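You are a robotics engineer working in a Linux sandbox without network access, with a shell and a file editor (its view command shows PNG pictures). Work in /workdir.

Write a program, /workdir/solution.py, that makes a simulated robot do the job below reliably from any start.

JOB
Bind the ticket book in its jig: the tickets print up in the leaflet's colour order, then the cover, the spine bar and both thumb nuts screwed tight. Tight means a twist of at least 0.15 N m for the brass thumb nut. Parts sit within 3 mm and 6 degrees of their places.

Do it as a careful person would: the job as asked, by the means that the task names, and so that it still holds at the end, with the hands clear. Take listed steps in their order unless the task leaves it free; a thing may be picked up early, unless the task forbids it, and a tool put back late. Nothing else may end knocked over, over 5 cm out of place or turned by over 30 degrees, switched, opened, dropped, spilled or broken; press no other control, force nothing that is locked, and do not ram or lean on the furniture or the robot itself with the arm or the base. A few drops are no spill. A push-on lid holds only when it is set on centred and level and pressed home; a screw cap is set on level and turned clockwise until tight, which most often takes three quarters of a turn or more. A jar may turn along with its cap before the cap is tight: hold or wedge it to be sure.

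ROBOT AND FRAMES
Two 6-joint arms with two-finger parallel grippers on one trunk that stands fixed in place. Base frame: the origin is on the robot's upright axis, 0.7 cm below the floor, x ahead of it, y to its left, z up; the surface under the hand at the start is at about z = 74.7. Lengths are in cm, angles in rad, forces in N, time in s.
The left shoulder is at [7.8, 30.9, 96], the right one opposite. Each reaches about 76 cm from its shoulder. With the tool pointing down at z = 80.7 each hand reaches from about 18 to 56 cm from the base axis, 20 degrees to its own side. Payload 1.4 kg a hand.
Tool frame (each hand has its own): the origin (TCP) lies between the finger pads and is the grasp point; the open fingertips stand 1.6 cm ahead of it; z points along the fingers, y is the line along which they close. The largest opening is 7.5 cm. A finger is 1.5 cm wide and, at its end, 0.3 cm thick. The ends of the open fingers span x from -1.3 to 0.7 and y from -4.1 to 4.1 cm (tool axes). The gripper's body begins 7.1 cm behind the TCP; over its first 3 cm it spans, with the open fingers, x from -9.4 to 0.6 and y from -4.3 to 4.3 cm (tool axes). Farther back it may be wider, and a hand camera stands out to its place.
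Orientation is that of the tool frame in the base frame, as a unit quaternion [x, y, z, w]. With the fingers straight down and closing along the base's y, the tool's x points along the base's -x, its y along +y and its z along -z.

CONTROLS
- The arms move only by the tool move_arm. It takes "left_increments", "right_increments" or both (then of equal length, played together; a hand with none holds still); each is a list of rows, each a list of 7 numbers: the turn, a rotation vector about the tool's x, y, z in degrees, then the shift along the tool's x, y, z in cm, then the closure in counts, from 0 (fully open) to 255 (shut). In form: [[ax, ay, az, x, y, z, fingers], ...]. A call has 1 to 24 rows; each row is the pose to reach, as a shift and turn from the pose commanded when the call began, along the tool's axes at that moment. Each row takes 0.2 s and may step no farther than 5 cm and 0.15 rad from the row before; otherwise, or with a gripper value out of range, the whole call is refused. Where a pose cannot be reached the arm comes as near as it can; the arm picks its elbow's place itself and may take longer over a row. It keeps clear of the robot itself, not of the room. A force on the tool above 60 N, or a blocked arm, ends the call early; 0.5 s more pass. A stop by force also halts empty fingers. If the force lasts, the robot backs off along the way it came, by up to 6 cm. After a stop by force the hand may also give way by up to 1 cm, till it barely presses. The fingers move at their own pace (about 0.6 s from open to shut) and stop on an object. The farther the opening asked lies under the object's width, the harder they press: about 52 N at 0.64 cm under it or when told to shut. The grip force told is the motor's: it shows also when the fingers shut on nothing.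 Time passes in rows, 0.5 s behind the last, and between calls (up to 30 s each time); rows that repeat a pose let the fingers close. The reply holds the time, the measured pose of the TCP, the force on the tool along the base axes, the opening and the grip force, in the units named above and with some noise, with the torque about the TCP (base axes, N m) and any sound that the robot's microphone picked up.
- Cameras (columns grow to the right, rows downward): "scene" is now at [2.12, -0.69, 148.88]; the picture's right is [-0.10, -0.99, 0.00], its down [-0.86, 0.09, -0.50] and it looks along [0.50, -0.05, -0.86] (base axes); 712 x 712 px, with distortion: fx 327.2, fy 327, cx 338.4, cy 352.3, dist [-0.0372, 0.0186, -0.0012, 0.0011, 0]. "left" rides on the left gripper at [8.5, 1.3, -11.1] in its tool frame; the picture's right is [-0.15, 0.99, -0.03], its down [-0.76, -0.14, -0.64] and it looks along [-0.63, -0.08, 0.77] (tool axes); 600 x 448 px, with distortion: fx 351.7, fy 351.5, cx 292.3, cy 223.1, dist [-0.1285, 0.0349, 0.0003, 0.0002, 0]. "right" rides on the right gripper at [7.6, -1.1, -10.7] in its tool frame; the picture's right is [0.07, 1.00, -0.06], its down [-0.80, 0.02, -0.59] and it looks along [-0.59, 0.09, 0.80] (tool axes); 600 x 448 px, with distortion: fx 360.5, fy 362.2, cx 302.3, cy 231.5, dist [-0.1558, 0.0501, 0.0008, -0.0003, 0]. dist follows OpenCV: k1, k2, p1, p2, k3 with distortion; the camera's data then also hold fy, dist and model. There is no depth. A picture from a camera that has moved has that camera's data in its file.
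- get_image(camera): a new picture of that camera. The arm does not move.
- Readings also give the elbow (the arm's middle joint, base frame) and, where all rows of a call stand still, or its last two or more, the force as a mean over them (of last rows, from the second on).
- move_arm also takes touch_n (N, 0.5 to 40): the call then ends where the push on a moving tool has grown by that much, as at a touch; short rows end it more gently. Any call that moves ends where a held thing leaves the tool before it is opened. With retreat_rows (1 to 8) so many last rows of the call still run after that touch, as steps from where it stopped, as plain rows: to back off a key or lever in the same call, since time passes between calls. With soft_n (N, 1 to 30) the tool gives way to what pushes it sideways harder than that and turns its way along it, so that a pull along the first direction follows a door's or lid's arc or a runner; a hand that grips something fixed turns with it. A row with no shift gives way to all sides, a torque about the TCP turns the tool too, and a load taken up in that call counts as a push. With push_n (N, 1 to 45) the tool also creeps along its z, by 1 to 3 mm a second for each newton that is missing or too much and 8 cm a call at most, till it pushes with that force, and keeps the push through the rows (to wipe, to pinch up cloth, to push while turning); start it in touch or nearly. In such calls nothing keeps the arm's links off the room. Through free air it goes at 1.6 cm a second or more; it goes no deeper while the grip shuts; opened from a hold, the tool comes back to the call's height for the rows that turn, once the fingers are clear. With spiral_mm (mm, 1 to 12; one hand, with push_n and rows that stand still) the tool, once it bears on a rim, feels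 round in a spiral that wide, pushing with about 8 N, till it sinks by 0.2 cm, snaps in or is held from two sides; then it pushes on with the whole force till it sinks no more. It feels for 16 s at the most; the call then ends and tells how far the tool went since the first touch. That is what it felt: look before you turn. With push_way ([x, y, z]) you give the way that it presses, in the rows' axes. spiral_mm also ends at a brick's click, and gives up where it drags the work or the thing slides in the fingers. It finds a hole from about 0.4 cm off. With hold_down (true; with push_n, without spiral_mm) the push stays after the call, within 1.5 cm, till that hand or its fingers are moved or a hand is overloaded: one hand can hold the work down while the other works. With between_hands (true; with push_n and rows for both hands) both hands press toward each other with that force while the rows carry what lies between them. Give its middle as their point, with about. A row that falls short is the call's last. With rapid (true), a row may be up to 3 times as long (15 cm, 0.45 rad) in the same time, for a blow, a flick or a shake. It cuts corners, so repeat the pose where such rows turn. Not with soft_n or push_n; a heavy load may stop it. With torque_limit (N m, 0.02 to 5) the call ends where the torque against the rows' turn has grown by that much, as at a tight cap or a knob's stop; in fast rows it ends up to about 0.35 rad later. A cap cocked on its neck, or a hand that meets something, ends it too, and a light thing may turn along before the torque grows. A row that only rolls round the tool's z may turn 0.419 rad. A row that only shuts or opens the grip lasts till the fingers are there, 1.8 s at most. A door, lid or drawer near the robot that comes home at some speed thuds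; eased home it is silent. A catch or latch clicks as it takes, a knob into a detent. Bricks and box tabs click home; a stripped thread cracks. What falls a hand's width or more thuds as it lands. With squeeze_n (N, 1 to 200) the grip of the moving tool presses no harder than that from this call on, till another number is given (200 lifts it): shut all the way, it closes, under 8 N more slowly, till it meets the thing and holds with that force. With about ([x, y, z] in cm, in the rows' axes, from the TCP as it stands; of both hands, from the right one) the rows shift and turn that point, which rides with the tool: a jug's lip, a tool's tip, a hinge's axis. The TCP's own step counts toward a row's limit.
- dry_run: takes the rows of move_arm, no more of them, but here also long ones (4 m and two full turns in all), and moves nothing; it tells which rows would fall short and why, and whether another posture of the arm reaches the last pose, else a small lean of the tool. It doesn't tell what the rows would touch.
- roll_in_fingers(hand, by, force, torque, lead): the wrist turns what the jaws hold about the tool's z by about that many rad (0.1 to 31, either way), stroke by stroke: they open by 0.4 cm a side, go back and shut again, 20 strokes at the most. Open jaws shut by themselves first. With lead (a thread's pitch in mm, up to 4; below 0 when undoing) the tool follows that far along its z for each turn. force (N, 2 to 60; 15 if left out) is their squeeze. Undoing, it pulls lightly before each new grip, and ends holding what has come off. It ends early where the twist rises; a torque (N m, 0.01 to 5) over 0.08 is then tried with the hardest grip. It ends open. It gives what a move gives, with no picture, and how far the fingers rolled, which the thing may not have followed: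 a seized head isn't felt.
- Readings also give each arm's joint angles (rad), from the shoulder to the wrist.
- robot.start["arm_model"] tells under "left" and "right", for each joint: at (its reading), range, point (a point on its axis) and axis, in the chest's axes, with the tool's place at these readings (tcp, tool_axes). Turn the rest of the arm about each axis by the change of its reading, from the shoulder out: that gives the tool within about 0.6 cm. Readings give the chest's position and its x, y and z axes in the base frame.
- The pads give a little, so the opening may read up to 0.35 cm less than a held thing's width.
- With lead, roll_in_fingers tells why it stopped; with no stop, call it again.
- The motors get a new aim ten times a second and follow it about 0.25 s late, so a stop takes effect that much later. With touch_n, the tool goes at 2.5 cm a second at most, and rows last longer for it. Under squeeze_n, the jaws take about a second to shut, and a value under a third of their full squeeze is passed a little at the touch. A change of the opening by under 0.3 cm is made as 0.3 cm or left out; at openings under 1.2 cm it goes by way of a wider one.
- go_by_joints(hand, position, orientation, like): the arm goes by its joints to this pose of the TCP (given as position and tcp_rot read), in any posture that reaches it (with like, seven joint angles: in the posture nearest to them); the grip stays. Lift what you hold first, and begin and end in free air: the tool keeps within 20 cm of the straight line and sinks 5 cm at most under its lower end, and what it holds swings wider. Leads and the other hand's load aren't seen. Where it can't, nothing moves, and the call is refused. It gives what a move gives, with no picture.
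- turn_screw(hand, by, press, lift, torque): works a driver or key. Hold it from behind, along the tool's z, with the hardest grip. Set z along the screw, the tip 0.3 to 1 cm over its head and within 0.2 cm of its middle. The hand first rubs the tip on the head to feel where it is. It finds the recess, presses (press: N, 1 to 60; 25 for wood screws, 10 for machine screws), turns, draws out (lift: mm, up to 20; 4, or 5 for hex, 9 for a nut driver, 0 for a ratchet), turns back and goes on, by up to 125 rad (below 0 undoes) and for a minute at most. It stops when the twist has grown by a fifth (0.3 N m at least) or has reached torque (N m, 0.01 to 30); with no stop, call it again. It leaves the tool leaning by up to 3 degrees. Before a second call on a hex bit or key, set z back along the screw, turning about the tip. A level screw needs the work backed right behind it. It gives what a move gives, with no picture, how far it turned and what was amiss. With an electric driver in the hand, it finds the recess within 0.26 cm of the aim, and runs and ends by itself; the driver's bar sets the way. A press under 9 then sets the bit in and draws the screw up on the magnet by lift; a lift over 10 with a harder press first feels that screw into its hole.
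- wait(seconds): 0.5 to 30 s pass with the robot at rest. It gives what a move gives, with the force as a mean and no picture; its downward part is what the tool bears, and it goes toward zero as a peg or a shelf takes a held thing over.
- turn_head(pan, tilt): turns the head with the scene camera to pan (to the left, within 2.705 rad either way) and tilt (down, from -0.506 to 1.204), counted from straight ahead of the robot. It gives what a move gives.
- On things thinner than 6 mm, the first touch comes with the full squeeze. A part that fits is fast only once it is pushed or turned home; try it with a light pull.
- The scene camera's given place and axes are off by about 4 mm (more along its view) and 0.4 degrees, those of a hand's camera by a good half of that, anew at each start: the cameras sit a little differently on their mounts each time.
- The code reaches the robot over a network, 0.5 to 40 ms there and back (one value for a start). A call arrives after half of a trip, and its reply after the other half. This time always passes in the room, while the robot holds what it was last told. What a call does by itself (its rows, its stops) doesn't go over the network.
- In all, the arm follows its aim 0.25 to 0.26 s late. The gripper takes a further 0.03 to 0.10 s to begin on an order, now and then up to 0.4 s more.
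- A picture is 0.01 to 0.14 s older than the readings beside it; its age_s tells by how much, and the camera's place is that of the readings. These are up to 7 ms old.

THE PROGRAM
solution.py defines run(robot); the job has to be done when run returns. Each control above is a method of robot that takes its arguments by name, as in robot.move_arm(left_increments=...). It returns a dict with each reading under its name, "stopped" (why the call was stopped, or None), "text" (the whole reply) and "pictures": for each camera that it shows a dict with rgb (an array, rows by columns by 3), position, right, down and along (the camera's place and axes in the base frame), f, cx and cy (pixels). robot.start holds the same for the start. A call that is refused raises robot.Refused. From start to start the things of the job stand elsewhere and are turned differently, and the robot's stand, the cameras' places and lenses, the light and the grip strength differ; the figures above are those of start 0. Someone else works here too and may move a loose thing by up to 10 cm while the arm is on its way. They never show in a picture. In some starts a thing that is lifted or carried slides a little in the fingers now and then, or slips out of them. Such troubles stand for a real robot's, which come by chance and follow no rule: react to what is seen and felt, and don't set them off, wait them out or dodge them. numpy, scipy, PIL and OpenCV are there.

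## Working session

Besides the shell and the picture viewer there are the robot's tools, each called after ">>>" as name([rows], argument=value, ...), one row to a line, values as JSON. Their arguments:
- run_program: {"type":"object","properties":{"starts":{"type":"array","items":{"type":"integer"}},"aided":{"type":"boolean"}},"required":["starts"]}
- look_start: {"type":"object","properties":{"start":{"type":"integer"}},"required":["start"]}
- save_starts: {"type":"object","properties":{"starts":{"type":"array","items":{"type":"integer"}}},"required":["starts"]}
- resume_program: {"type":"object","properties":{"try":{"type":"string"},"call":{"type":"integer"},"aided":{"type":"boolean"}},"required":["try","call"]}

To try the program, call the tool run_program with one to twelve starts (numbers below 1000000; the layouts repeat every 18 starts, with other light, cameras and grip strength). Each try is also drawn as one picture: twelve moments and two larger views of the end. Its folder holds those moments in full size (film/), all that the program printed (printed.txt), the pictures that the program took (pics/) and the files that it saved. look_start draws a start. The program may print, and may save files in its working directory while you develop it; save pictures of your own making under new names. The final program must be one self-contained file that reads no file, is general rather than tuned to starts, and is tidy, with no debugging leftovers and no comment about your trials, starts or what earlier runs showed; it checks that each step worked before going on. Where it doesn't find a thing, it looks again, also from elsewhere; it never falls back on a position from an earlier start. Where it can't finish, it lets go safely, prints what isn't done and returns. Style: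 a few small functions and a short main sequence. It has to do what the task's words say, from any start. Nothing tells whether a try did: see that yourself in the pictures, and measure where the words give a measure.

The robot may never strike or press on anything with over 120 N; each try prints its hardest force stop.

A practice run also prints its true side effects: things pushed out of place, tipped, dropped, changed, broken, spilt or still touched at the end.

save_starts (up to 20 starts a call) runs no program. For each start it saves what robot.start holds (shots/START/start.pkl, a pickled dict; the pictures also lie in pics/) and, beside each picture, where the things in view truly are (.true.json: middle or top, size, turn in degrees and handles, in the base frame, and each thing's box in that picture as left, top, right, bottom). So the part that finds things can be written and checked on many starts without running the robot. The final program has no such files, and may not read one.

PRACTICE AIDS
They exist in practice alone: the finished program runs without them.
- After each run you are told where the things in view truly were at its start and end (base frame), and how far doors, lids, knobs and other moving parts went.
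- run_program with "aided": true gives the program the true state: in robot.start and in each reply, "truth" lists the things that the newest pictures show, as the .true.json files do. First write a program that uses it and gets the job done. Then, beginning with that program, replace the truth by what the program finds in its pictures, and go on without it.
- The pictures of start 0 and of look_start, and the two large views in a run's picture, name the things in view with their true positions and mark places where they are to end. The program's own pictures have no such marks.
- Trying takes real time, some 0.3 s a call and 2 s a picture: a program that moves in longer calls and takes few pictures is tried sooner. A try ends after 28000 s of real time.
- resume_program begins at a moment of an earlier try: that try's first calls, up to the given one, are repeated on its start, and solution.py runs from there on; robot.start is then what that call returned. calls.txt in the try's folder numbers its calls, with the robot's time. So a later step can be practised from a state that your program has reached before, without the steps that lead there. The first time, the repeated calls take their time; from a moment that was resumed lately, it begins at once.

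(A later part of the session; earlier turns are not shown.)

```bash
cd /workdir; cat src/90_job*
```

```text
# ---------------------------------------------------------------- handling a part

def pinches(arm, part):
    """Whether the jaws stand as far apart as they do on this part."""
    return -0.55 < arm.opening - part.width * arm.board.cell < 0.2 + part.width / 5


def refit(view, part, guess, level_known=False):
    """The pose of a part that should be close to a guess, and how well the picture bears it out."""
    if part.kind == "nut":
        pose, score = fit_nut([view], guess, (0.5, 0.5, 0, 0, 0), (9, 9, 1, 1, 1))
        return score, frame(guess[:3, :3], pose[:3, 3])
    freedom = [0.3, 1, 0.5, 0.2, 0.1, 0.1] if part.is_card and not level_known else FLAT
    fits = [fit_part(view, part, guess, freedom, (40, 28, 18, 11, 6, 3, 2)[skip:]) for skip in (4, 2, 0)]
    return max(((support(agreement), pose) for pose, agreement in fits), key=first)


class Hold:
    """A part in a hand; `held` is its pose in the tool's frame."""

    def __init__(self, arm, part, held):
        self.arm, self.part, self.held = arm, part, held

    def pose(self):
        return self.arm.tool() @ self.held

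    def tool_for(self, pose, rise=0.0):
        return shifted(pose, z=rise) @ inverse(self.held)

    def depth(self):
        """How far below the posts' tips the holes are, for the one that is highest."""
        return POSTS[0, 2] - apply(self.pose(), self.part.holes - [0, 0, self.part.thick])[:, 2].max()

    def check(self, level=None):
        """Looks whether the part has slid in the fingers; `level` is the height of its underside, where known."""
        if not pinches(self.arm, self.part):
            raise Trouble(f"the {self.part.name} isn't between the fingers")
        view, guess = self.arm.look(), self.pose()
        if level is not None:
            guess = shifted(guess, z=level - apply(guess, self.part.mouth)[2])
        score, pose = refit(view, self.part, guess, level is not None)
        slid = abs(apply(pose, self.part.holes) - apply(guess, self.part.holes)).max() > 0.14
        if level is not None or score < 0.7 or slid: dev("    held", dev_pose(pose), round(score, 2), "moved", deg(twist_between(self.pose(), pose)), self.arm.opening)  # DEV
        dev_mark(self.part, pose)  # DEV
        if score > 0.5 and (slid or level is not None):
            self.held = inverse(self.arm.tool()) @ pose
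        return self.pose()


def pick(bench, part, move):
    """Takes a part, looking again on the way down whether it still lies there."""
    grasp, arm, pose = move.grasp, move.grasp.arm, move.start
    part.failures.append(grasp_pose(part, pose, grasp))
    bench.take(arm)
    arm.grip(opening_for(part, grasp))
    arm.travel(shifted(grasp_pose(part, pose, grasp), z=2.6))
    for rise, slack in ((1.3, ROUGH), (0, CLOSE), (0, CLOSE)):
        seen = measure(arm.look(), part, pose)
        if seen is not None:
            part.pose, seen = seen, min(part.twins(seen), key=lambda twin: abs(twin - pose)[:3, :3].max())
        if seen is None or abs(twist_between(pose, seen) / ROUGH).max() > 5:
            raise Trouble(f"the {part.name} doesn't lie as it did")
        if abs(twist_between(pose, seen) / ROUGH).max() > 0.5: dev("  SHIFTED", deg(twist_between(pose, seen)))  # DEV
        pose = seen
        arm.settle(shifted(grasp_pose(part, pose, grasp), z=rise), slack)
    if grip_depth(part, pose, grasp) < 0.3 if part.is_card else grasp.tip:
        arm.dip(0.6)
        arm.grip(opening_for(part, grasp) - 0.6)
        arm.dip(0.6)
    arm.grip(0)
    dev("  gripped", arm.opening, deg(twist_between(grasp_pose(part, pose, grasp), arm.tool())))  # DEV
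    part.misses += [] if pinches(arm, part) else [pose]
    bench.hold = Hold(arm, part, inverse(arm.tool()) @ grasp_pose(part, pose, grasp) @ gripped(part, pose, grasp))
    bench.hold.check(apply(pose, part.mouth)[2])
    arm.lift()
    part.failures.clear()
    return bench.hold


def let_go(bench):
    """Opens the fingers and lifts the hand clear."""
    hold, bench.hold = bench.hold, None
    hold.part.pose = hold.pose()
    hold.arm.grip(hold.part.width * hold.arm.board.cell + 1.6)
    hold.arm.lift()


def set_down(bench, spot):
    """Lays the held part down on a spot."""
    hold = bench.hold
    hold.arm.travel(hold.tool_for(lay_down(bench, hold.part, hold.arm, hold.held, spot)[1], 2.2))
    hold.check()
    _, pose = lay_down(bench, hold.part, hold.arm, hold.held, spot)
    hold.arm.settle(hold.tool_for(pose), ROUGH * [1, 1, 0.4, 1, 1, 1], tries=4, free=False)
    dev("  set down", dev_pose(hold.pose()), "for", dev_pose(pose))  # DEV
    let_go(bench)


def put_away(bench):
    """Frees the hand: what it still holds is laid down on a clear spot."""
    hold = bench.hold
    try:
        if pinches(hold.arm, hold.part) and not caught(hold):
            hold.arm.lift()
            spots = [(cost + lay_down(bench, hold.part, hold.arm, hold.held, spot)[0], spot)
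                     for cost, spot in stopovers(bench, hold.part)]
            set_down(bench, min(spots, key=first)[1])
    except Trouble as trouble:
        print(f"While laying the {hold.part.name} down: {trouble}.")
    if bench.hold:
        let_go(bench)


# ---------------------------------------------------------------- onto the posts

def book_follows(before, after, post):
    """Whether the book has gone along with the camera between two pictures."""
    points = np.array([[x, y, BAR_TOP - SIZES["bar"][2] * (abs(x - post[0]) > 0.75)]
                       for x in np.arange(2.2, 7.7, 0.06) for y in np.arange(-6.1, 6.1, 0.06)])
    eye = before.pose[:3, 3]
    points = points[np.linalg.norm(np.cross(points - eye, unit(post + [0, 0, 0.5] - eye)), axis=1) > 1.6]
    points = points[before.sees(before.project(points)) & after.sees(after.project(points))]
    was, image = sample(blur(before.log, 1), before.project(points)), blur(after.log, 1)
    if_moved, if_still = (np.std(sample(image, view.project(points)) - was, 0).mean() for view in (before, after))
    dev("    pull", round(np.linalg.norm(before.project(points) - after.project(points), axis=1).mean(), 1), "moved", round(if_moved, 3), "still", round(if_still, 3), after.pose[:3, 3] - before.pose[:3, 3])  # DEV
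    return if_moved < if_still


def caught(hold):
    """Whether the held part is a nut that the thread holds: pulled lightly, it stays or takes the book along."""
    arm = hold.arm
    if hold.part.kind != "nut" or hold.depth() < -0.12 or not in_jig(hold.pose()[:3, 3]):
        return False
    before, start = arm.look(), arm.tool()
    for count in range(7):
        if arm.tool()[2, 3] < start[2, 3] + 0.16:
            arm.dip(arm.tool()[2, 3] - start[2, 3] - 0.22 - 0.12 * count)
    dev("    pulled", round(arm.tool()[2, 3] - start[2, 3], 2))  # DEV
    if arm.tool()[2, 3] > start[2, 3] + 0.08 and not book_follows(before, arm.look(), hold.part.posts[0]):
        return False
    arm.dip(arm.tool()[2, 3] - start[2, 3] + 0.2)
    arm.settle(shifted(start, z=-0.05), CLOSE, tries=4, free=False)
    return True


def hover(hold, goal):
    """Brings the held part to where the shoulder alone would lift it from the goal."""
    arm = hold.arm
    for _ in range(2):
        hold.check()
        lifted = arm.joints_for(hold.tool_for(goal)) + np.eye(6)[1] * 0.7 / arm.slopes()[2, 1]
        arm.settle(arm.tool(lifted), HOVER, tries=4)


def aim(hold, goal):
    """Lines the holes up just over the posts with the wrist, so that the shoulder will bring them down on them."""
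    arm, mouth, is_nut = hold.arm, frame(origin=hold.part.mouth), hold.part.kind == "nut"
    joints = [1, 3, 4] if is_nut else [1, 3, 4, 5]
    weight = np.array([1, 1, 1, 0, 0, abs(hold.part.holes[0, 1])])
    for slack in np.linspace(0.03, 0.06, 16):
        error, step = twist_between(hold.check() @ mouth, goal @ mouth), np.zeros(6)
        slopes = arm.slopes(apply(hold.held, hold.part.mouth)) * weight[:, None]
        step[joints] = np.linalg.lstsq(slopes[:, joints], error * weight, rcond=None)[0]
        misses, height = np.linalg.norm((slopes * step)[[0, 1, 5]], axis=0) * [0, 0, 0, 1, 1, 1], -error[2]
        if DEV.get("aim"): dev("      aiming", round(height, 2), misses[3:])  # DEV
        if is_nut and height < 0.15:
            break
        if misses.max() > slack * (1 + 2 * (height > 0.55)) and height > 0.07:
            arm.kick(0.85 * step * (misses > 0.8 * slack))
        elif not 0.07 < height < 0.55:
            arm.dip(height - 0.35, free=True)
        else:
            break
    dev("    aim", round((slack - 0.03) / 0.03 * 15), deg(-error), misses[3:])  # DEV
    if misses.max() > 0.25 and not is_nut:
        raise Trouble(f"the {hold.part.name} can't be lined up with the posts")


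def goes_on(hold):
    """Lowers the part by the shoulder; tells whether the posts have entered its holes."""
    arm, enough = hold.arm, 0.17 if hold.part.kind == "nut" else 0.3
    for count in range(4):
        arm.dip(0.6 - min(hold.depth(), 0.2))
        hold.check()
        dev("    depth", round(hold.depth(), 2), dev_pose(hold.pose()), arm.reply[arm.hand + "_contact_force"])  # DEV
        if hold.depth() > enough:
            if abs(apply(hold.pose(), hold.part.mouth) - hold.part.posts.mean(0))[:2].max() > 0.7:
                raise Trouble(f"the {hold.part.name} has come down beside the posts")
            return True
        if count and hold.depth() < enough / 2:
            break
    if not hold.part.is_card:
        hold.check(POSTS[0, 2])
    return False


def bites(hold):
    """Lowers a nut onto its post and gives it a first turn; tells whether the thread has taken it."""
    sunk = goes_on(hold)
    turn_nut(hold, yaw_of(hold.pose()) - np.linspace(5, FIRST_TURN, 4), push=0.3)
    return sunk or caught(hold)


def land(bench):
    """Sets the held part on the posts; where it comes to rest on their tips, tries again a little to the side."""
    hold = bench.hold
    for attempt, offset in enumerate(np.r_[np.zeros((2, 3)), 0.08 * circle(6), 0.16 * circle(10)]):
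        cost, goal = finish(bench, hold.part, hold.arm, hold.held)
        if cost == np.inf:
            raise Trouble(f"the {hold.part.name} has turned too far in the fingers")
        if abs(twist_between(hold.pose(), goal) / ROUGH).max() > 15:
            hold.arm.travel(hold.tool_for(goal, 1.6))
        hover(hold, shifted(goal, *offset))
        aim(hold, shifted(goal, *offset))
        if bites(hold) if hold.part.kind == "nut" else goes_on(hold):
            dev("  LANDED", attempt, offset)  # DEV
            return goal
    raise Trouble(f"the {hold.part.name} doesn't go onto the posts")


def slide_down(hold, goal):
    """Lowers a part along the posts as far as the fingertips stay above the jig and the stack."""
    tips = fingertips(hold.arm, hold.tool_for(goal), hold.arm.opening)[:, 2].min()
    way = min(tips - max(hold.part.level, JIG_WALL) - 0.1, POSTS[0, 2] - hold.part.level - 0.1)
    if way > hold.depth():
        hold.arm.follow([hold.tool_for(goal, -depth) for depth in np.arange(way, hold.depth(), -0.3)[::-1]])
    dev("  lowered", round(way, 2), dev_pose(hold.pose()), hold.arm.reply[hold.arm.hand + "_contact_force"])  # DEV


def on_posts(part):
    """Whether the part, as it was last seen, has a post in each hole."""
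    holes = apply(part.pose, part.holes - [0, 0, part.thick])
    return all(min(np.linalg.norm((holes - post)[:, :2], axis=1)) < 0.45 for post in part.posts) and (
        holes[:, 2].max() < POSTS[0, 2])


def seated(view, part):
    """Whether a picture shows the part in its place."""
    score, pose = refit(view, part, shifted(part.home, z=0.3 * (part.kind == "nut")))
    dev("  seated?", dev_pose(pose), round(score, 2), "home", dev_pose(part.home)); dev_mark(part, pose)  # DEV
    if part.kind == "nut":
        return score > 0.45 and abs(pose - part.home).max() < 0.85
    off = abs(apply(pose, part.holes) - apply(part.home, part.holes)).max()
    return score > 0.42 and off < 0.3 and tilt_of(pose) < 6 and looks_right(view, part, pose)


# ---------------------------------------------------------------- work with the shut fingers

def point_at(bench, choices, rise):
    """Brings the shut fingertips over the easiest of these (arm, pose) choices; gives its arm and tool pose."""
    tools = [(arm, pose @ frame(origin=(0, 0, -1.65))) for arm, pose in choices]
    cost, arm, tool = min(((bench.strain(arm, tool, SHUT_HAND) + tilt_of(tool) / 20, arm, tool) for arm, tool in tools),
                          key=first)
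    if cost == np.inf:
        raise Trouble("neither hand reaches that far")
    dev("  point at", arm.hand, round(cost, 1), dev_pose(tool))  # DEV
    bench.take(arm)
    arm.grip(0)
    arm.travel(shifted(tool, z=rise))
    arm.look()
    return arm, tool


def press_down(bench, part):
    """Pushes a part that has stuck on the posts down, between the posts."""
    spot, rise = [*POSTS.mean(0)[:2], part.home[2, 3]], POSTS[0, 2] + 1 - part.home[2, 3]
    arm, tool = point_at(bench, [(arm, hand_pose(spot, bearing(arm, spot), lean))
                                 for arm, lean in product(bench.arms, LEANS)], rise)
    arm.follow([shifted(tool, z=z) for z in np.linspace(rise, 0.05, 10)])
    arm.lift()


def draw_nearer(bench, nut):
    """Rakes a nut that lies too far off for a grasp toward the shoulder, with the hand tipped outward."""
    def behind(arm, side, lean, tip):
        yaw = bearing(arm, nut.pose[:3, 3])
        spot = nut.pose[:3, 3] + turn("z", yaw) @ [nut.width / 2 + 0.7 + tip / 70, 0, 0.4 - nut.pose[2, 3]]
        return arm, hand_pose(spot, yaw + 90 * side, lean, -side * tip)

    arm, tool = point_at(bench, [behind(*c) for c in product(bench.arms, (1, -1), (0, -8), range(20, 40, 2))], 3)
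    for rise, slack in ((1.5, ROUGH), (1.0, CLOSE), (0, CLOSE)):
        arm.settle(shifted(tool, z=rise), slack)
        arm.look()
    inward = -turn("z", bearing(arm, nut.pose[:3, 3]))[:2, 0]
    arm.follow([shifted(tool, *(inward * step)) for step in np.linspace(0.3, 4.8, 16)])
    dev("  raked to", dev_pose(arm.tool()), arm.look() and "")  # DEV
    arm.lift()


# ---------------------------------------------------------------- the thumb nuts

def turn_nut(hold, yaws, push=0.0, **options):
    """Turns the held nut about its post through these yaws; gives the twist that stopped it or that is left."""
    top = [*hold.part.posts[0, :2], hold.pose()[2, 3] - push]
    through = hold.arm.follow([hold.tool_for(frame(turn("z", yaw), top)) for yaw in yaws], **options)
    dev("  turned", dev_pose(hold.pose()), hold.arm.opening, hold.arm.reply[hold.arm.hand + "_contact_force"], hold.arm.twist)  # DEV
    return hold.arm.twist if through else TIGHT


def screw(bench, nut, twist=0.0):
    """Turns a nut on its post, stroke by stroke, till a short test turn shows that it is tight."""
    grasp, yaws = turning_plan(bench, nut)
    arm, top, turned, proof = grasp.arm, nut.home[:3, 3] + [0, 0, 0.05], 0, 1.1 * TIGHT
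    tools = [grasp_pose(nut, frame(turn("z", yaw), top), grasp) for yaw in yaws]
    bench.take(arm)
    arm.grip(3.6)
    arm.travel(shifted(tools[0], z=2))
    while turned < 360 * MOST_TURNS:
        arm.look()
        arm.settle(tools[0], CLOSE * [1, 1, 1.3, 1, 1, 3])
        arm.grip(0, HARD_SQUEEZE)
        if not pinches(arm, nut):
            arm.grip(3.6)
            raise Trouble("the nut isn't on its post")
        hold, tight = Hold(arm, nut, inverse(arm.tool()) @ frame(turn("z", yaw_of(arm.tool()) - grasp.way), top)), False
        if twist > STIFF:
            tight, proof = turn_nut(hold, yaws[1:2]) > proof, max(proof - 0.02, STIFF)
        if not tight:
            twist = turn_nut(hold, yaws[1:], torque_limit=TIGHT - twist * (twist > STIFF) / 2)
        arm.play([arm.q])
        arm.grip(3.6, HARD_SQUEEZE)
        if tight:
            return arm.lift()
        reached = np.argmin([abs(twist_between(arm.tool(), tool)[5]) for tool in tools])
        arm.follow([shifted(tool, z=0.7) for tool in [tools[reached]] + tools[reached::-1]])
        turned += max(yaws[0] - yaws[reached], 45)
    raise Trouble("the nut turns without coming tight")


# ---------------------------------------------------------------- the job

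def advance(bench, part):
    """Brings a part one move nearer to its place; tells whether it is there now."""
    if part.pose is not None and in_jig(part.pose[:3, 3]):
        if any(seated(scout(bench, part.home[:3, 3], aside), part) for aside in (0, 25, -25)):
            return True
    view = find(bench, part)
    if on_posts(part):
        press_down(bench, part)
        return False
    move = plan(bench, part, view)
    if move.cost == np.inf:
        if part.kind != "nut" or floor_under(part.pose[:3, 3]) < 0:
            raise Trouble(f"no hand can bring the {part.name} to the posts")
        draw_nearer(bench, part)
        return False
    hold = pick(bench, part, move)
    if not move.final:
        set_down(bench, move.goal)
        return False
    goal = land(bench)
    if part.kind != "nut":
        slide_down(hold, goal)
    let_go(bench)
    return part.kind == "nut" or seated(hold.arm.look(), part)


def fit_on(bench, part):
    """Puts one part on the book, starting again from wherever it lies if a step fails."""
    for _ in range(MOST_MOVES):
        try:
            if advance(bench, part):
                return screw(bench, part) if part.kind == "nut" else None
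        except Trouble as trouble:
            print(f"Trying again: {trouble}.")
            dev_trouble(trouble)  # DEV
            if bench.hold:
                put_away(bench)
    raise Trouble(f"the {part.name} can't be fitted")


def parts_in_order(colours):
    parts, level = [], BACK_TOP
    for name in colours + ["cover", "bar"]:
        parts.append(Part(name, POSTS, level, parts[-1].name if parts else "back"))
        level += parts[-1].thick
    return parts + [Part("nut", post[None], level, "bar") for post in POSTS]


def run(robot):
    bench, to_do = Bench(robot), parts_in_order(list(TICKETS))
    try:
        bench.get_ready()
        to_do = parts_in_order(bench.order)
        first_nut = to_do[-2]
        while to_do:
            dev_step(bench, to_do[0])  # DEV
            fit_on(bench, to_do[0])
            to_do.pop(0)
        screw(bench, first_nut, twist=TIGHT)
    except (Trouble, robot.Refused) as trouble:
        print(f"Stopped: {trouble}. Not done: {', '.join(part.name for part in to_do) or 'the last check'}.")
    with suppress(Trouble):
        if bench.hold:
            put_away(bench)
        bench.take(None)
```

```bash
cd /workdir; cat my/brief.py; cat my/tru.py; cat my/see.py; cat my/crop.py; cat my/exp.sh; cat my/x2.py; cat my/final.sh; wc -l src/*
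```

```text
import sys,glob,re
for d in sorted(glob.glob(f'/workdir/runs/{sys.argv[1]}_*'),key=lambda d:int(d.split('start')[1])):
    o=f"{d.split('/')[-1]}(L{int(d.split('start')[1])%18}):"; n=0
    for l in open(d+'/dev.txt'):
        w=l.split()
        if len(w)<3: continue
        if w[1]=='turned': n+=1; last=l.split()[-1].strip('[]') or l.split()[-2]; continue
        if n and w[1] in('==','real','TROUBLE'): o+=f' t{n}:{last}'; n=0
        if w[1]=='==': o+=' |'+w[4][:3]
        elif w[1]=='plan': o+=f' {w[4][0]}{w[6].strip(",")}'+('' if 'True' in l else '>')
        elif w[1]=='LANDED': o+=f'#{w[2]}'
        elif w[1]=='TROUBLE': o+=f' T{w[0]}'
        elif w[1]=='view': o+='?'
        elif w[1]=='real': o+=f' || {w[0]} {w[3]}s'
        elif 'Error' in l: o+=' ERR'
    print(o)
# usage: tru.py RUN a b names : true positions (cells, board frame, relative to start of back)
from dev import *
run=sys.argv[1]; a,b=map(int,sys.argv[2:4]); names=sys.argv[4:]
L=pickle.load(open(f'/workdir/runs/{run}/log.pkl','rb'))['views']
B=next(x for v in L for x in v['truth'] if 'project' in x['name']); sc=B['size'][0]/80
T=Board(*B['centre'][:2],B['foot_top_z'][0]+sc,B['yaw']+90,sc)
for v in L:
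    if a<=v['call']<=b:
        o=[]
        for x in v['truth']:
            if short(x) in names:
                P=T.from_base(frame(turn('z',x['yaw']+90),x['centre']))
                if short(x)!='nut' or np.linalg.norm(P[:2,3]-v['tool'][:2,3])<6: o.append(f"{short(x)} {P[:3,3]} {yaw_of(P):.0f} z{(np.array(x['foot_top_z'])-T.values[2])/sc}")
        print(v['call'],v['hand'][0],int(v['placed']),apply(v['tool'],[0,0,1.2]),round(yaw_of(v['tool'])),[p[:3,3] for n,p in v['marks']][:1],*o)
from dev import *
run=[os.path.basename(r) for r in sorted(glob.glob(f'/workdir/runs/{sys.argv[1]}*'))][0]; calls=list(map(int,sys.argv[2:]))
out=[]
for v in load(run,calls):
    im=np.ascontiguousarray(v.rgb[...,::-1]).copy()
    for n,P in v.r['marks']:
        p=mkpart(n); pts=np.r_[circle(24)*.87,circle(12)*.87-[0,0,1]] if n=='nut' else p.rim
        for x,y in v.project(apply(P,pts)): cv2.circle(im,(int(round(x)),int(round(y))),1,(255,255,0),-1)
    for x,y in v.project(POSTS): cv2.drawMarker(im,(int(round(x)),int(round(y))),(255,0,255),cv2.MARKER_CROSS,7)
    cv2.putText(im,str(v.r['call']),(5,20),0,.7,(0,255,0),2); out.append(im)
c=2 if len(out)<=4 else 3
while len(out)%c: out.append(out[0]*0)
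cv2.imwrite('/workdir/my/m.png',np.vstack([np.hstack(out[i:i+c]) for i in range(0,len(out),c)]))
# usage: crop.py RUN x y z calls... : enlarged crops round a point
from dev import *
run=sys.argv[1]; p=np.array(list(map(float,sys.argv[2:5]))); calls=list(map(int,sys.argv[5:]))
out=[]
for v in load(run,calls):
    c=v.project(p); k=2.5
    im=cv2.warpAffine(v.rgb[...,::-1],np.float32([[k,0,150-k*c[0]],[0,k,150-k*c[1]]]),(300,300),flags=cv2.INTER_CUBIC)
    cv2.putText(im,str(v.r['call']),(5,20),0,.6,(0,255,0),2); out.append(im)
c=min(4,len(out))
while len(out)%c: out.append(out[0]*0)
cv2.imwrite('/workdir/my/m.png',np.vstack([np.hstack(out[i:i+c]) for i in range(0,len(out),c)]))
#!/bin/bash
# usage: exp.sh ["resume='018_start0',first=9,count=1"] [extra.py]
cd /workdir; { cat src/*.py my/devlib.py my/devtail.py; echo "DEV.update($1)"; [ -n "$2" ] && cat $2; } > solution.py; python3 -m py_compile solution.py

_land, _send = land, Arm.send
def land(bench):
    part = bench.hold.part
    if not part.is_card and not getattr(part, "dropped", 0):
        part.dropped = 1
        hold = bench.hold; arm = hold.arm
        rng = np.random.default_rng(int(abs(arm.q[0]) * 1e6))
        _, goal = finish(bench, part, arm, hold.held)
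        real, rows = arm.robot.move_arm, []
        arm.play, play = (lambda path, **o: rows.extend(path)), arm.play
        arm.travel(hold.tool_for(goal, 1.6)); del arm.play
        left = [int(len(rows) * rng.uniform(0.3, 1.0)) - 1]
        dev("DROP at row", left[0], "of", len(rows))
        class R:
            def __getattr__(s, n): return getattr(bench.robot, n)
            def move_arm(s, **k):
                for row in k[arm.hand + "_increments"]:
                    left[0] -= 1
                    if left[0] < 0: row[6] = arm.closure = 160
                return real(**k)
        arm.robot = R()
        try: arm.travel(hold.tool_for(goal, 1.6))
        finally: arm.robot = bench.robot
        raise Trouble("dropped on purpose")
    return _land(bench)
#!/bin/bash
cd /workdir; cat src/*.py | grep -v '# DEV$' > solution.py; python3 -m py_compile solution.py; wc -l solution.py; awk 'length>120' solution.py
   55 src/00_const.py
  121 src/10_camera.py
  124 src/20_grid.py
   43 src/30_kin.py
   57 src/40_board.py
  135 src/50_parts.py
  172 src/55_find.py
  297 src/60_arm.py
  140 src/70_bench.py
  169 src/80_plan.py
  398 src/90_job.py
 1711 total
```

```bash
cd /workdir; cat src/60_arm*; cat src/00_const*
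```

```text
# ---------------------------------------------------------------- moving and looking with one arm

class Trouble(Exception):
    """A step has not worked."""


def finger_outline(opening):
    """The outlines of the two fingers in the tool frame."""
    return [(FINGER + [0, opening / 2, 0]) * [1, sign, 1] for sign in (1, -1)]


class Arm:
    """One arm. Poses handed in and out are true tool poses in the board's frame."""

    def __init__(self, robot, hand, board):
        self.robot, self.hand, self.board = robot, hand, board
        self.side = 1 if hand == "left" else -1
        self.note(robot.start)
        self.command = forward(self.side, self.q)
        self.closure, self.twist = 0, 0.0
        self.mount = None
        self.offsets, self.residue = np.zeros(6), np.zeros(6)
        self.kicks = KICKS.copy()

    def note(self, reply):
        self.reply = reply
        self.q = read_joints(reply, self.hand, self.side)
        self.opening = reply[self.hand + "_grip_width"]

    def true_pose(self, q, offsets):
        sag = -SAG * forward(self.side, q, True)[1][2]
        return forward(self.side, q + offsets + sag)

    def tool(self, q=None):
        return nudged(self.board.from_base(self.true_pose(self.q if q is None else q, self.offsets)), self.residue)

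    def joints_for(self, pose):
        q = backward(self.side, self.board.to_base(nudged(pose, -self.residue)))[0] - self.offsets
        return q + SAG * forward(self.side, q, True)[1][2]

    def rest(self):
        """Makes the place where the arm stands its commanded pose, from which all rows are counted."""
        pose = forward(self.side, self.q)
        with suppress(self.robot.Refused):
            self.note(self.robot.go_by_joints(hand=self.hand, position=pose[:3, 3].tolist(),
                                              orientation=Rot.from_matrix(pose[:3, :3]).as_quat().tolist(),
                                              like=self.reply[self.hand + "_joint angles"]))
            self.command = pose
        if self.command is not pose: dev("  REST REFUSED")  # DEV

    def send(self, poses, **options):
        """One call of move_arm through these commanded poses; gives the reason why it was stopped, or None."""
        steps = [inverse(self.command) @ pose for pose in poses]
        rows = [np.r_[Rot.from_matrix(step[:3, :3]).as_rotvec(degrees=True), step[:3, 3]].round(5).tolist()
                + [self.closure] for step in steps]
        reply = self.robot.move_arm(**{self.hand + "_increments": rows}, **options)
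        self.note(reply)
        self.command, self.twist = poses[-1], reply[self.hand + "_torque"][2]
        if reply["stopped"]:
            dev("stopped", reply["stopped"], reply[self.hand + "_contact_force"], reply[self.hand + "_torque"])  # DEV
            self.command = forward(self.side, self.q)
            self.rest()
        return reply["stopped"]

    def play(self, path, **options):
        """Plays joint positions, one a row; a row that is too long is split. Tells whether it got through."""
        poses = [self.command]
        for q in path:
            step = twist_between(poses[-1], forward(self.side, q))
            count = int(max(np.linalg.norm(step[:3]) / 4.8, np.linalg.norm(step[3:]) / 0.148)) + 1
            poses += [nudged(poses[-1], step * (i + 1) / count) for i in range(count)]
        for begin in range(1, len(poses), 24):
            stopped = self.send(poses[begin:begin + 24], **options)
            if stopped and not options:
                raise Trouble(stopped)
            if stopped:
                return False
        if abs(path[-1] - self.q).max() > 0.035:
            if abs(path[-1] - self.q).max() > 0.06: dev("  resync", (path[-1] - self.q) * 1000)  # DEV
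            self.rest()
        return True

    def glide(self, *poses, stride=3.8):
        """Goes through poses by the joints, so that neither the hand nor what it holds sinks between them."""
        path = [self.q]
        for pose in poses:
            start, goal = path[-1], self.joints_for(pose)
            ends = [forward(self.side, q) for q in (start, goal)]
            step = twist_between(*ends)
            count = int(max(np.linalg.norm(step[:3]) / stride, np.linalg.norm(step[3:]) / 0.13)) + 1
            for share in np.arange(1, count + 1) / count:
                q = start + share * (goal - start)
                pose, jacobian = forward(self.side, q, True)
                dip = 6 * min(np.linalg.norm(pose[2, :3] - end[2, :3]) for end in ends)
                q[1] += max(ends[0][2, 3] + share * step[2] + dip - pose[2, 3], 0) / jacobian[2, 1]
                path.append(q)
        self.play(path[1:] + path[-1:])
        self.rest()

    def travel(self, pose):
        """Goes up, across and down to a pose."""
        start, end = (within_reach(self, raised(p, TRAVEL_HEIGHT)) for p in (self.tool(), pose))
        self.glide(start, end, pose)

    def follow(self, poses, **options):
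        """Keeps closely to a run of poses, one a row, by leading each joint as far as its friction holds it back."""
        path = np.array([self.q] + [self.joints_for(pose) for pose in poses])
        rows = path[1:] + FRICTION * np.clip(np.diff(path, axis=0) / 0.002, -1, 1)
        return self.play([*rows, rows[-1], path[-1]], **options)

    def lift(self):
        """Draws the hand straight up, clear of what is beside the fingers."""
        self.follow([within_reach(self, shifted(self.tool(), z=rise)) for rise in (0.3, 0.7, 1.2, 1.8, 2.5, 3.2)])
        self.rest()

    def slopes(self, point=(0, 0, 0)):
        """How a point that is given in the tool's frame shifts and turns with each joint."""
        slopes = np.kron(np.eye(2), self.board.pose[:3, :3].T) @ forward(self.side, self.q, True)[1]
        slopes[:3] = slopes[:3] / self.board.cell + np.cross(slopes[3:].T, self.tool()[:3, :3] @ point).T
        return slopes

    def kick(self, step, free=True):
        """Moves joints by a small step: a brief overshoot of the command gets each past its friction."""
        before, way = self.q, np.sign(step)
        slots = (way > 0).astype(int), np.arange(6)
        push = np.minimum(abs(step) * KICK_GAIN, abs(step) + 0.015) + self.kicks[slots]
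        self.play([before + way * push, before + step])
        dev_kick(self, step, way * push, self.q - before)  # DEV
        short = np.clip(way * (before + step - self.q), -0.005, 0.005) * free / (1 + abs(step) / 0.01)
        self.kicks[slots] = np.clip(self.kicks[slots] + short, 0.4 * KICKS[slots], 2.2 * KICKS[slots])

    def dip(self, depth, free=False):
        """Lowers the hand a little by the shoulder alone; it presses lightly on what it meets."""
        self.kick(np.eye(6)[1] * -depth / self.slopes()[2, 1], free)

    def settle(self, pose, slack, tries=8, free=True):
        """Brings the tool to within `slack` of a nearby pose; the last bit with as few joints as will do."""
        for count in range(tries):
            error = twist_between(self.tool(), pose)
            rows = int(abs(error / ROUGH).max() / 1.3)
            if np.all(abs(error) < slack):
                return
            if count % 3 == 2:
                self.rest()
            if rows > 1:
                self.follow([nudged(self.tool(), error * (row + 1) / rows) for row in range(rows)])
                continue
            slopes = self.slopes() / slack[:, None]
            for joints in ([3, 4, 5], [2, 3, 4, 5], [1, 3, 4, 5], [0, 3, 4, 5], [1, 2, 3, 4, 5], list(range(6))):
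                step = np.zeros(6)
                step[joints] = np.linalg.lstsq(slopes[:, joints], error / slack, rcond=None)[0]
                if abs(error / slack - slopes @ step).max() < 0.8:
                    break
            self.kick(step * (abs(slopes * step).max(0) > 0.25), free)
        if tries == 8: dev("  UNSETTLED", deg(twist_between(self.tool(), pose)))  # DEV

    def grip(self, opening, squeeze=SQUEEZE):
        if opening and abs(opening - self.opening) < 0.1:
            return
        self.closure = int(round(255 * np.clip(1 - opening / 7.5, 0, 1)))
        for _ in range(3):
            if not self.send([self.command] * 3, squeeze_n=squeeze):
                return

    def camera_in_tool(self):
        return frame(self.mount[:3, :3], self.mount[:3, 3] / self.board.cell)

    def snap(self):
        return View(self.robot.get_image(camera=self.hand)["pictures"][self.hand])

    def hide_gripper(self, view):
        """Marks the pixels that show the gripper itself."""
        view.pose = self.mount
        mask = np.zeros(view.free.shape, np.uint8)
        body = np.array([[0.7, y, z] for z, way in ((-7.0, 1), (-9.5, -1)) for y in way * np.linspace(-6, 6, 13)])
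        for outline in finger_outline(self.opening) + [body]:
            cv2.fillPoly(mask, [np.round(view.project(outline)).astype(np.int32)], 1)
        view.free = cv2.dilate(mask, np.ones((9, 9))) == 0

    def look(self):
        """A picture from this hand, placed by the grid; it also corrects where the tool is taken to be."""
        view = self.snap()
        self.hide_gripper(view)
        expected = view.pose = self.tool() @ self.camera_in_tool()
        view.placed = locate_on_grid(view, 0.6) and np.all(abs(twist_between(expected, view.pose)) < SURPRISE)
        if view.placed:
            modelled = self.board.from_base(self.true_pose(self.q, self.offsets))
            self.residue = twist_between(modelled, view.pose @ inverse(self.camera_in_tool()))
        else:
            view.pose = expected
        dev_view(self, view, expected)  # DEV
        return view


# ---------------------------------------------------------------- calibration

def mount_by_fingers(views, mount):
    """Corrects the camera's place on the hand by where the open fingers show in its pictures."""
    points, ways = [], []
    for outline in finger_outline(7.5):
        for start, end, count in zip(outline[1:], outline[2:], (24, 8, 2, 2, 8, 12, 24)):
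            points += [start + (end - start) * (i + 0.5) / count for i in range(count)]
            ways += [end - start] * count
    view, points = views[0], np.array(points)
    view.pose = mount
    across = unit(view.project(points + 0.01 * np.array(ways)) - view.project(points))[:, ::-1] * [1, -1]
    images = [blur(v.rgb.astype(np.float32), 0.6) for v in views]

    def contrast(shifts):
        pixels = view.project(points + shifts[:, None])
        return sum(np.sqrt(np.linalg.norm(sample(image, pixels + across) - sample(image, pixels - across), axis=2))
                   for image in images).mean(1)

    shift, _ = best_on_lattice(contrast, (0, 0, 0), (0.7, 0.45, 0.8), (15, 13, 15), 3)
    return frame(mount[:3, :3], mount[:3, 3] - shift)


def match_overview(view, overview):
    """The grid repeats every five cells: moves view.pose to where the picture agrees best with the overview."""
    colourful = [np.minimum(np.linalg.norm(chroma(blur(v.log, 1.0) - v.board_colour), axis=2), 0.4)
                 for v in (view, overview)]
    values, points, seen = view.from_above(colourful[0], (0, 0), BOARD / 2 + 3, 0.5, 0.8)
    shifts = [np.array([x, y, 0]) for x in (0, -5, 5) for y in (0, -5, 5)]
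    errors = [np.mean(abs(values[seen] - sample(colourful[1], overview.project(points[seen] + shift))))
              for shift in shifts]
    view.pose = frame(view.pose[:3, :3], view.pose[:3, 3] + shifts[np.argmin(errors)])


def hand_pose(place, yaw, lean=0.0, tip=0.0):
    """A tool pose with the fingers down, turned by yaw, leant about their closing line and tipped across it."""
    return frame(turn("z", yaw) @ turn("x", tip) @ turn("y", lean) @ DOWN, place)


def within_reach(arm, pose):
    """The pose, drawn in toward the arm's shoulder as far as it has to be."""
    shoulder = arm.board.from_base(frame(origin=ARM_BASE * [1, arm.side, 1]))[:3, 3]
    way = unit((shoulder - pose[:3, 3])[:2])
    nearer = (shifted(pose, *(way * step)) for step in np.arange(0, 30, 0.4))
    return next((p for p in nearer if backward(arm.side, arm.board.to_base(p))[1] > 0.5), pose)


def parking_place(board, side):
    return 24, 0.7 * board.values[1] + 37 * side, 96


def park(arm):
    """Takes the hand up and aside, out of the way of the other arm and of the scene camera."""
    home = arm.board.from_base(frame(DOWN, parking_place(arm.board, arm.side)))
    if np.linalg.norm(twist_between(arm.tool(), home)[:3]) > 3:
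        arm.travel(home)


def raised(pose, height):
    return frame(pose[:3, :3], (*pose[:2, 3], max(pose[2, 3], height)))


def survey(arm, overview):
    """Looks at the arm's half of the board from several poses; gives joint readings and the views placed."""
    shots = []
    for x, y, z, yaw, lean in SURVEY:
        arm.glide(within_reach(arm, hand_pose((x, arm.side * y, z), -arm.side * yaw, lean)))
        arm.play([arm.q])
        shots.append((arm.q, arm.snap()))
    park(arm)
    mounts = np.array([inverse(forward(arm.side, q)) @ view.read for q, view in shots])
    mount = frame(Rot.from_matrix(mounts[:, :3, :3]).mean().as_matrix(), mounts[:, :3, 3].mean(0))
    arm.mount = mount_by_fingers([view for _, view in shots], mount)
    placed = []
    for q, view in shots:
        arm.hide_gripper(view)
        view.pose = arm.tool(q) @ arm.camera_in_tool()
        if locate_on_grid(view, 2.0):
            match_overview(view, overview)
            placed.append((q, view))
    if len(placed) < 2:
        raise Trouble(f"the {arm.hand} camera can't make out the board's grid")
    return placed


def calibrate(arms, surveys):
    """Fits the board's pose and size and each joint's zero error to the surveys."""
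    guess = arms[0].board.values

    def misfit(values):
        board, errors = Board(*values[:5]), []
        for arm, shots, offsets in zip(arms, surveys, values[5:].reshape(2, 6)):
            errors += [twist_between(board.from_base(arm.true_pose(q, offsets) @ arm.mount), view.pose)
                       for q, view in shots]
        return np.r_[np.ravel(errors / np.repeat([0.11, 0.004], 3)), values[5:] / 0.03,
                     (values[:5] - guess) / [0.8, 0.7, 0.8, 0.6, 0.015]]

    fit = least_squares(misfit, np.r_[guess, np.zeros(12)], loss="soft_l1", f_scale=2, x_scale="jac")
    dev("calibrated", fit.x[:4], round(fit.x[4], 4), [len(s) for s in surveys], "rms", fit.fun[:-17].std().round(2), abs(fit.fun).max().round(1))  # DEV
    for arm, offsets in zip(arms, fit.x[5:].reshape(2, 6)):
        arm.board, arm.offsets = Board(*fit.x[:5]), offsets
"""Binds the ticket book: the tickets in the leaflet's order, the cover, the spine bar and two thumb nuts.

The arms are soft and their readings are off, so each hand finds its true pose from the grid that is printed
on the board. Lengths are in cells of that grid (about a centimetre), unless they are marked as cm.
"""
from collections import namedtuple
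from contextlib import suppress
from itertools import product

import cv2
import numpy as np
from scipy.optimize import least_squares, linear_sum_assignment
from scipy.spatial.transform import Rotation as Rot

# The kit. Sizes: width, length, thickness, and how far the holes lie from the middle line.
BOARD, JIG = np.array([32.0, 80.0]), np.array([5.0, 0.0])
BOARD_HEIGHT = 75.0  # cm; a first guess, which the calibration replaces
POSTS = np.array([[6.9, -3.6, 4.17], [6.9, 3.6, 4.17]])
JIG_WALL, BACK_TOP, BAR_TOP, RAIL_TOP, TABLE_TOP = 1.5, 1.1, 3.55, 0.8, -1.0
SIZES = {"ticket": (5.2, 11.8, 0.2, 1.9), "cover": (5.4, 12.0, 0.25, 1.9),
         "bar": (1.4, 11.0, 0.8, 0.0), "nut": (1.8, 1.8, 1.0, 0.0)}
HOLE_RADIUS, NOTCH_X = 0.27, -0.65

# Hue (degrees) and saturation, taken against the grey of the board.
TICKETS = {"blue": (-157, 0.48), "green": (126, 0.38), "orange": (35, 0.8), "pink": (-14, 0.29),
           "purple": (-73, 0.32), "red": (-1, 0.79), "yellow": (56, 0.78)}
COLOURS = {**TICKETS, "back": (34, 0.43), "cover": (34, 0.43), "bar": (22, 0.42), "nut": (45, 0.8)}

# The robot, in cm and rad. Joints: swing, shoulder, elbow, wrist pitch, wrist yaw, roll.
DOWN = np.diag([-1.0, 1.0, -1.0])
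ARM_BASE = np.array([6.0, 30.0, 96.0])
ARM_LINKS = np.array([[2, 0, 0], [0, 0, 26.4], [24.5, 0, 6], [0, 0, -7.4], [0, 0, 0], [-4.4, 0, -16.63]])
JOINT_RANGE = np.array([[-1.5, -1.4, -1.15, -3.0, -1.4, -2.02], [1.5, 2.0, 1.4, -0.06, 1.4, 2.02]])
SAG = np.array([0, 0, 0, 0.0008, 0, 0])
FRICTION = np.array([0.006, 0.018, 0.015, 0.011, 0.012, 0.01])
KICKS = np.array([[0.013, 0.04, 0.031, 0.016, 0.021, 0.021], [0.014, 0.033, 0.021, 0.014, 0.02, 0.021]])
KICK_GAIN = np.array([1.8, 1.5, 1.3, 2.0, 2.1, 2.0])
FINGER = np.array([[-5.6, 0, -6.0], [-4.06, 0, -3.5], [-1.86, 0, 0], [-0.53, 0, 1.5], [0.54, 0, 1.5],
                   [0.54, 0.31, 1.5], [0.6, 0.47, 0], [0.6, 1.02, -2], [0.6, 2.3, -5], [0.6, 2.7, -7.2]])
HAND = np.array([[x, side * y, z] for side in (1, -1)
                 for x, y, z in ((-9.4, 4.3, -7.1), (0.6, 6, -7.1), (6.5, 3.5, -8.5), (10.8, 3.5, -11))])
SHUT_HAND = HAND.clip([-np.inf, -4.3, -np.inf], [np.inf, 4.3, np.inf])

# Working figures. A slack bounds the three shifts and the three turns of a pose.
TRAVEL_HEIGHT = 8.5
SURVEY = [(-10, 28, 14, -50, 0), (5, 26, 9, 10, -10), (-9, 8, 11, 20, 5), (4, 1, 12, 45, 0), (5, -1, 8.5, 90, -10)]
SURPRISE = np.repeat([1.6, 0.07], 3)
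FLAT = [1, 1, 1e-5, 1e-6, 1e-6, 0.2]
ROUGH = np.array([0.3, 0.3, 0.3, 0.03, 0.03, 0.04])
CLOSE = np.array([0.14, 0.14, 0.11, 0.014, 0.014, 0.02])
HOVER = np.array([0.2, 0.2, 0.15, 0.012, 0.02, 0.05])
LEANS = (5, -5, 15, -12, 25, -19, -25, -31)
SQUEEZE, HARD_SQUEEZE = 15, 200  # N
STIFF, TIGHT = 0.21, 0.3  # N m; more than the job asks, since the joints' friction blurs the reading
FIRST_TURN, STROKE_ROWS, MOST_TURNS, MOST_MOVES = 20, 23, 13, 10
```

```bash
cd /workdir; tail -32 runs/030_start32/dev.txt | cut -c1-200; tail -5 runs/030_start32/printed.txt; echo; grep -n "turned" runs/030_start30/dev.txt | awk '{print $1, $(NF-0)}' | tr '\n' ' '
```

```text
[592]   nut measured [-7.38 -6.74  1.  ] 0.86
[594]   nut measured [-7.38 -6.74  1.  ] 0.87
[597]   nut measured [-7.4  -6.73  1.  ] 0.87
[598]   gripped 1.63 [ 0.13 -0.13  0.06 -0.44 -0.46  0.03]
[599]     held (-7.40 -6.75 1.00 yaw -140.0 tilt 0.1) 0.86 moved [ 0.02 -0.05  0.    0.    0.    0.  ] 1.63
[607]     held (6.97 -3.71 5.85 yaw 170.0 tilt 0.9) 0.67 moved [-0.01  0.06  0.    0.    0.    0.  ] 1.63
[608]     held (6.95 -3.73 5.85 yaw 170.0 tilt 0.9) 0.67 moved [-0.03  0.04  0.    0.    0.    0.  ] 1.63
[610]     held (6.92 -3.61 5.62 yaw 170.0 tilt 0.6) 0.68 moved [-0.01  0.11  0.    0.    0.    0.  ] 1.63
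[614]     aim 3 [ 0.08 -0.06  0.34 -0.19 -0.65 -0.04] [0.02 0.   0.  ]
[616]     depth 0.24 (6.87 -3.55 4.93 yaw 169.9 tilt 0.4) [-3.6, 1.7, 0.2]
[617]   turned (6.89 -3.60 4.95 yaw 150.5 tilt 0.2) 1.63 [3.3, -4.3, 2.6] 0.06
[617]   LANDED 0 [0. 0. 0.]
[633]   turned (6.63 -3.75 4.68 yaw 155.0 tilt 0.7) 1.54 [-4.1, 2.1, 0.3] 0.03
[644]   turned (6.76 -3.76 4.65 yaw 155.1 tilt 0.7) 1.49 [-1.0, 0.4, 0.0] 0.08
[653]   turned (6.78 -3.76 4.66 yaw 154.9 tilt 0.8) 1.56 [-3.9, 0.5, -0.3] 0.04
[662]   turned (6.77 -3.86 4.63 yaw 155.0 tilt 0.9) 1.49 [-5.6, 1.6, 0.6] 0.05
[671]   turned (6.80 -3.76 4.62 yaw 155.2 tilt 0.6) 1.54 [-2.1, 1.0, 0.3] 0.05
[682]   turned (6.76 -3.75 4.66 yaw 154.8 tilt 0.7) 1.56 [-6.9, 3.1, -0.6] 0.05
[690]   turned (6.70 -3.86 4.68 yaw 155.0 tilt 0.8) 1.46 [-2.4, 0.3, -0.5] 0.07
[702]   turned (6.73 -3.81 4.66 yaw 155.0 tilt 0.8) 1.56 [-0.2, -0.3, -0.3] 0.06
[713]   turned (6.77 -3.82 4.64 yaw 155.0 tilt 0.7) 1.56 [-4.2, 1.5, 0.0] 0.06
[722]   turned (6.67 -3.78 4.68 yaw 155.0 tilt 0.7) 1.46 [-3.7, 1.2, -0.4] 0.05
[731]   turned (6.76 -3.88 4.69 yaw 155.1 tilt 0.8) 1.56 [-0.3, -1.0, 0.0] 0.06
[743]   turned (6.67 -3.87 4.68 yaw 155.0 tilt 0.9) 1.56 [-2.5, 0.2, 0.8] 0.05
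[752]   turned (6.76 -3.79 4.67 yaw 155.2 tilt 0.9) 1.49 [-5.0, 2.4, 0.1] 0.07
[761] stopped stopped in row 12 (left hand): the torque grew by the amount asked; the commanded pose is now the measured one [-0.1, 0.2, 0.3] [0.02, 0.04, -0.12]
[762]   turned (6.88 -3.88 4.69 yaw -119.5 tilt 0.8) 1.56 [0.2, -0.5, 0.6] -0.12
[770]   turned (6.83 -3.66 4.62 yaw -46.9 tilt 0.2) 1.54 [1.7, -0.6, 0.7] 0.18
[771]   resync [ -4.08   6.8  -11.45  13.9    0.57 -65.27]
[772]   turned (6.86 -3.34 4.66 yaw 158.3 tilt 0.3) 1.49 [0.1, 1.1, 0.6] 0.58
[783]   turned (6.91 -3.62 4.62 yaw -46.7 tilt 0.2) 1.54 [3.0, -1.9, 1.1] 0.2
[785] real time 1964 cpu 83
Trying again: dropped on purpose.
Trying again: dropped on purpose.
Stopped: 0.010000000000000009 is not a number from 0.02 to 5. Not done: nut, nut.

133:[605] 0.08 135:[619] 0.07 136:[627] 0.11 137:[635] 0.05 138:[643] 0.09 139:[651] 0.05 140:[659] 0.04 141:[667] 0.08 142:[675] 0.09 143:[683] 0.08 144:[691] 0.06 145:[699] 0.05 146:[708] 0.06 147:[722] 0.25 148:[731] 0.23 150:[733] -0.05 151:[743] 0.24 153:[745] -0.09 154:[752] 0.01 156:[754] -0.1 157:[761] 0.04 159:[763] -0.09 160:[770] 0.04 162:[772] -0.06 163:[779] 0.06 165:[781] -0.07 166:[788] 0.07 168:[790] -0.02 169:[797] 0.04 171:[799] 0.04 172:[807] 0.09 174:[809] -0.01 175:[816] 0.1 177:[818] -0.06 178:[825] 0.07 180:[827] -0.03 181:[834] 0.09 183:[836] 0.0 184:[843] 0.12 186:[845] 0.03 187:[852] 0.12 189:[854] -0.06 190:[862] 0.13 192:[864] -0.02 193:[871] 0.13 195:[873] 0.01 196:[880] 0.12 198:[882] -0.05 199:[889] 0.15 201:[891] -0.01 202:[898] 0.14 204:[900] -0.02 205:[907] 0.13 207:[909] 0.0 208:[916] 0.12 210:[918] 0.0 211:[925] 0.11 213:[927] 0.01 214:[938] 0.21 216:[940] -0.02 217:[947] 0.17 219:[949] 0.02 220:[956] 0.16 222:[958] -0.07 223:[965] 0.18 225:[967] -0.06 226:[974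] 0.2 228:[976] -0.02 229:[983] 0.18 231:[985] -0.02 232:[993] 0.17 234:[995] 0.0 235:[1002] 0.19 237:[1004] -0.04 238:[1011] 0.2 240:[1013] -0.01 242:[1029] 0.2 244:[1031] 0.0 245:[1038] 0.2 246:[1040] 0.4 247:[1048] 0.23 317:[1318] 0.07 319:[1328] 0.08 320:[1337] 0.07 321:[1348] 0.07 322:[1356] 0.06 323:[1365] 0.08 324:[1373] 0.03 325:[1385] 0.05 326:[1393] 0.09 327:[1404] 0.06 328:[1413] 0.05 329:[1422] 0.06 330:[1434] 0.08 332:[1443] -0.05 333:[1450] 0.07 335:[1452] -0.34 336:[1460] 0.26 338:[1462] -0.17 339:[1473] 0.44 340:[1486] 0.2 342:[1488] -0.01 343:[1495] 0.19 345:[1497] -0.05 346:[1504] 0.24 347:[1505] 0.27 348:[1514] 0.27 
```

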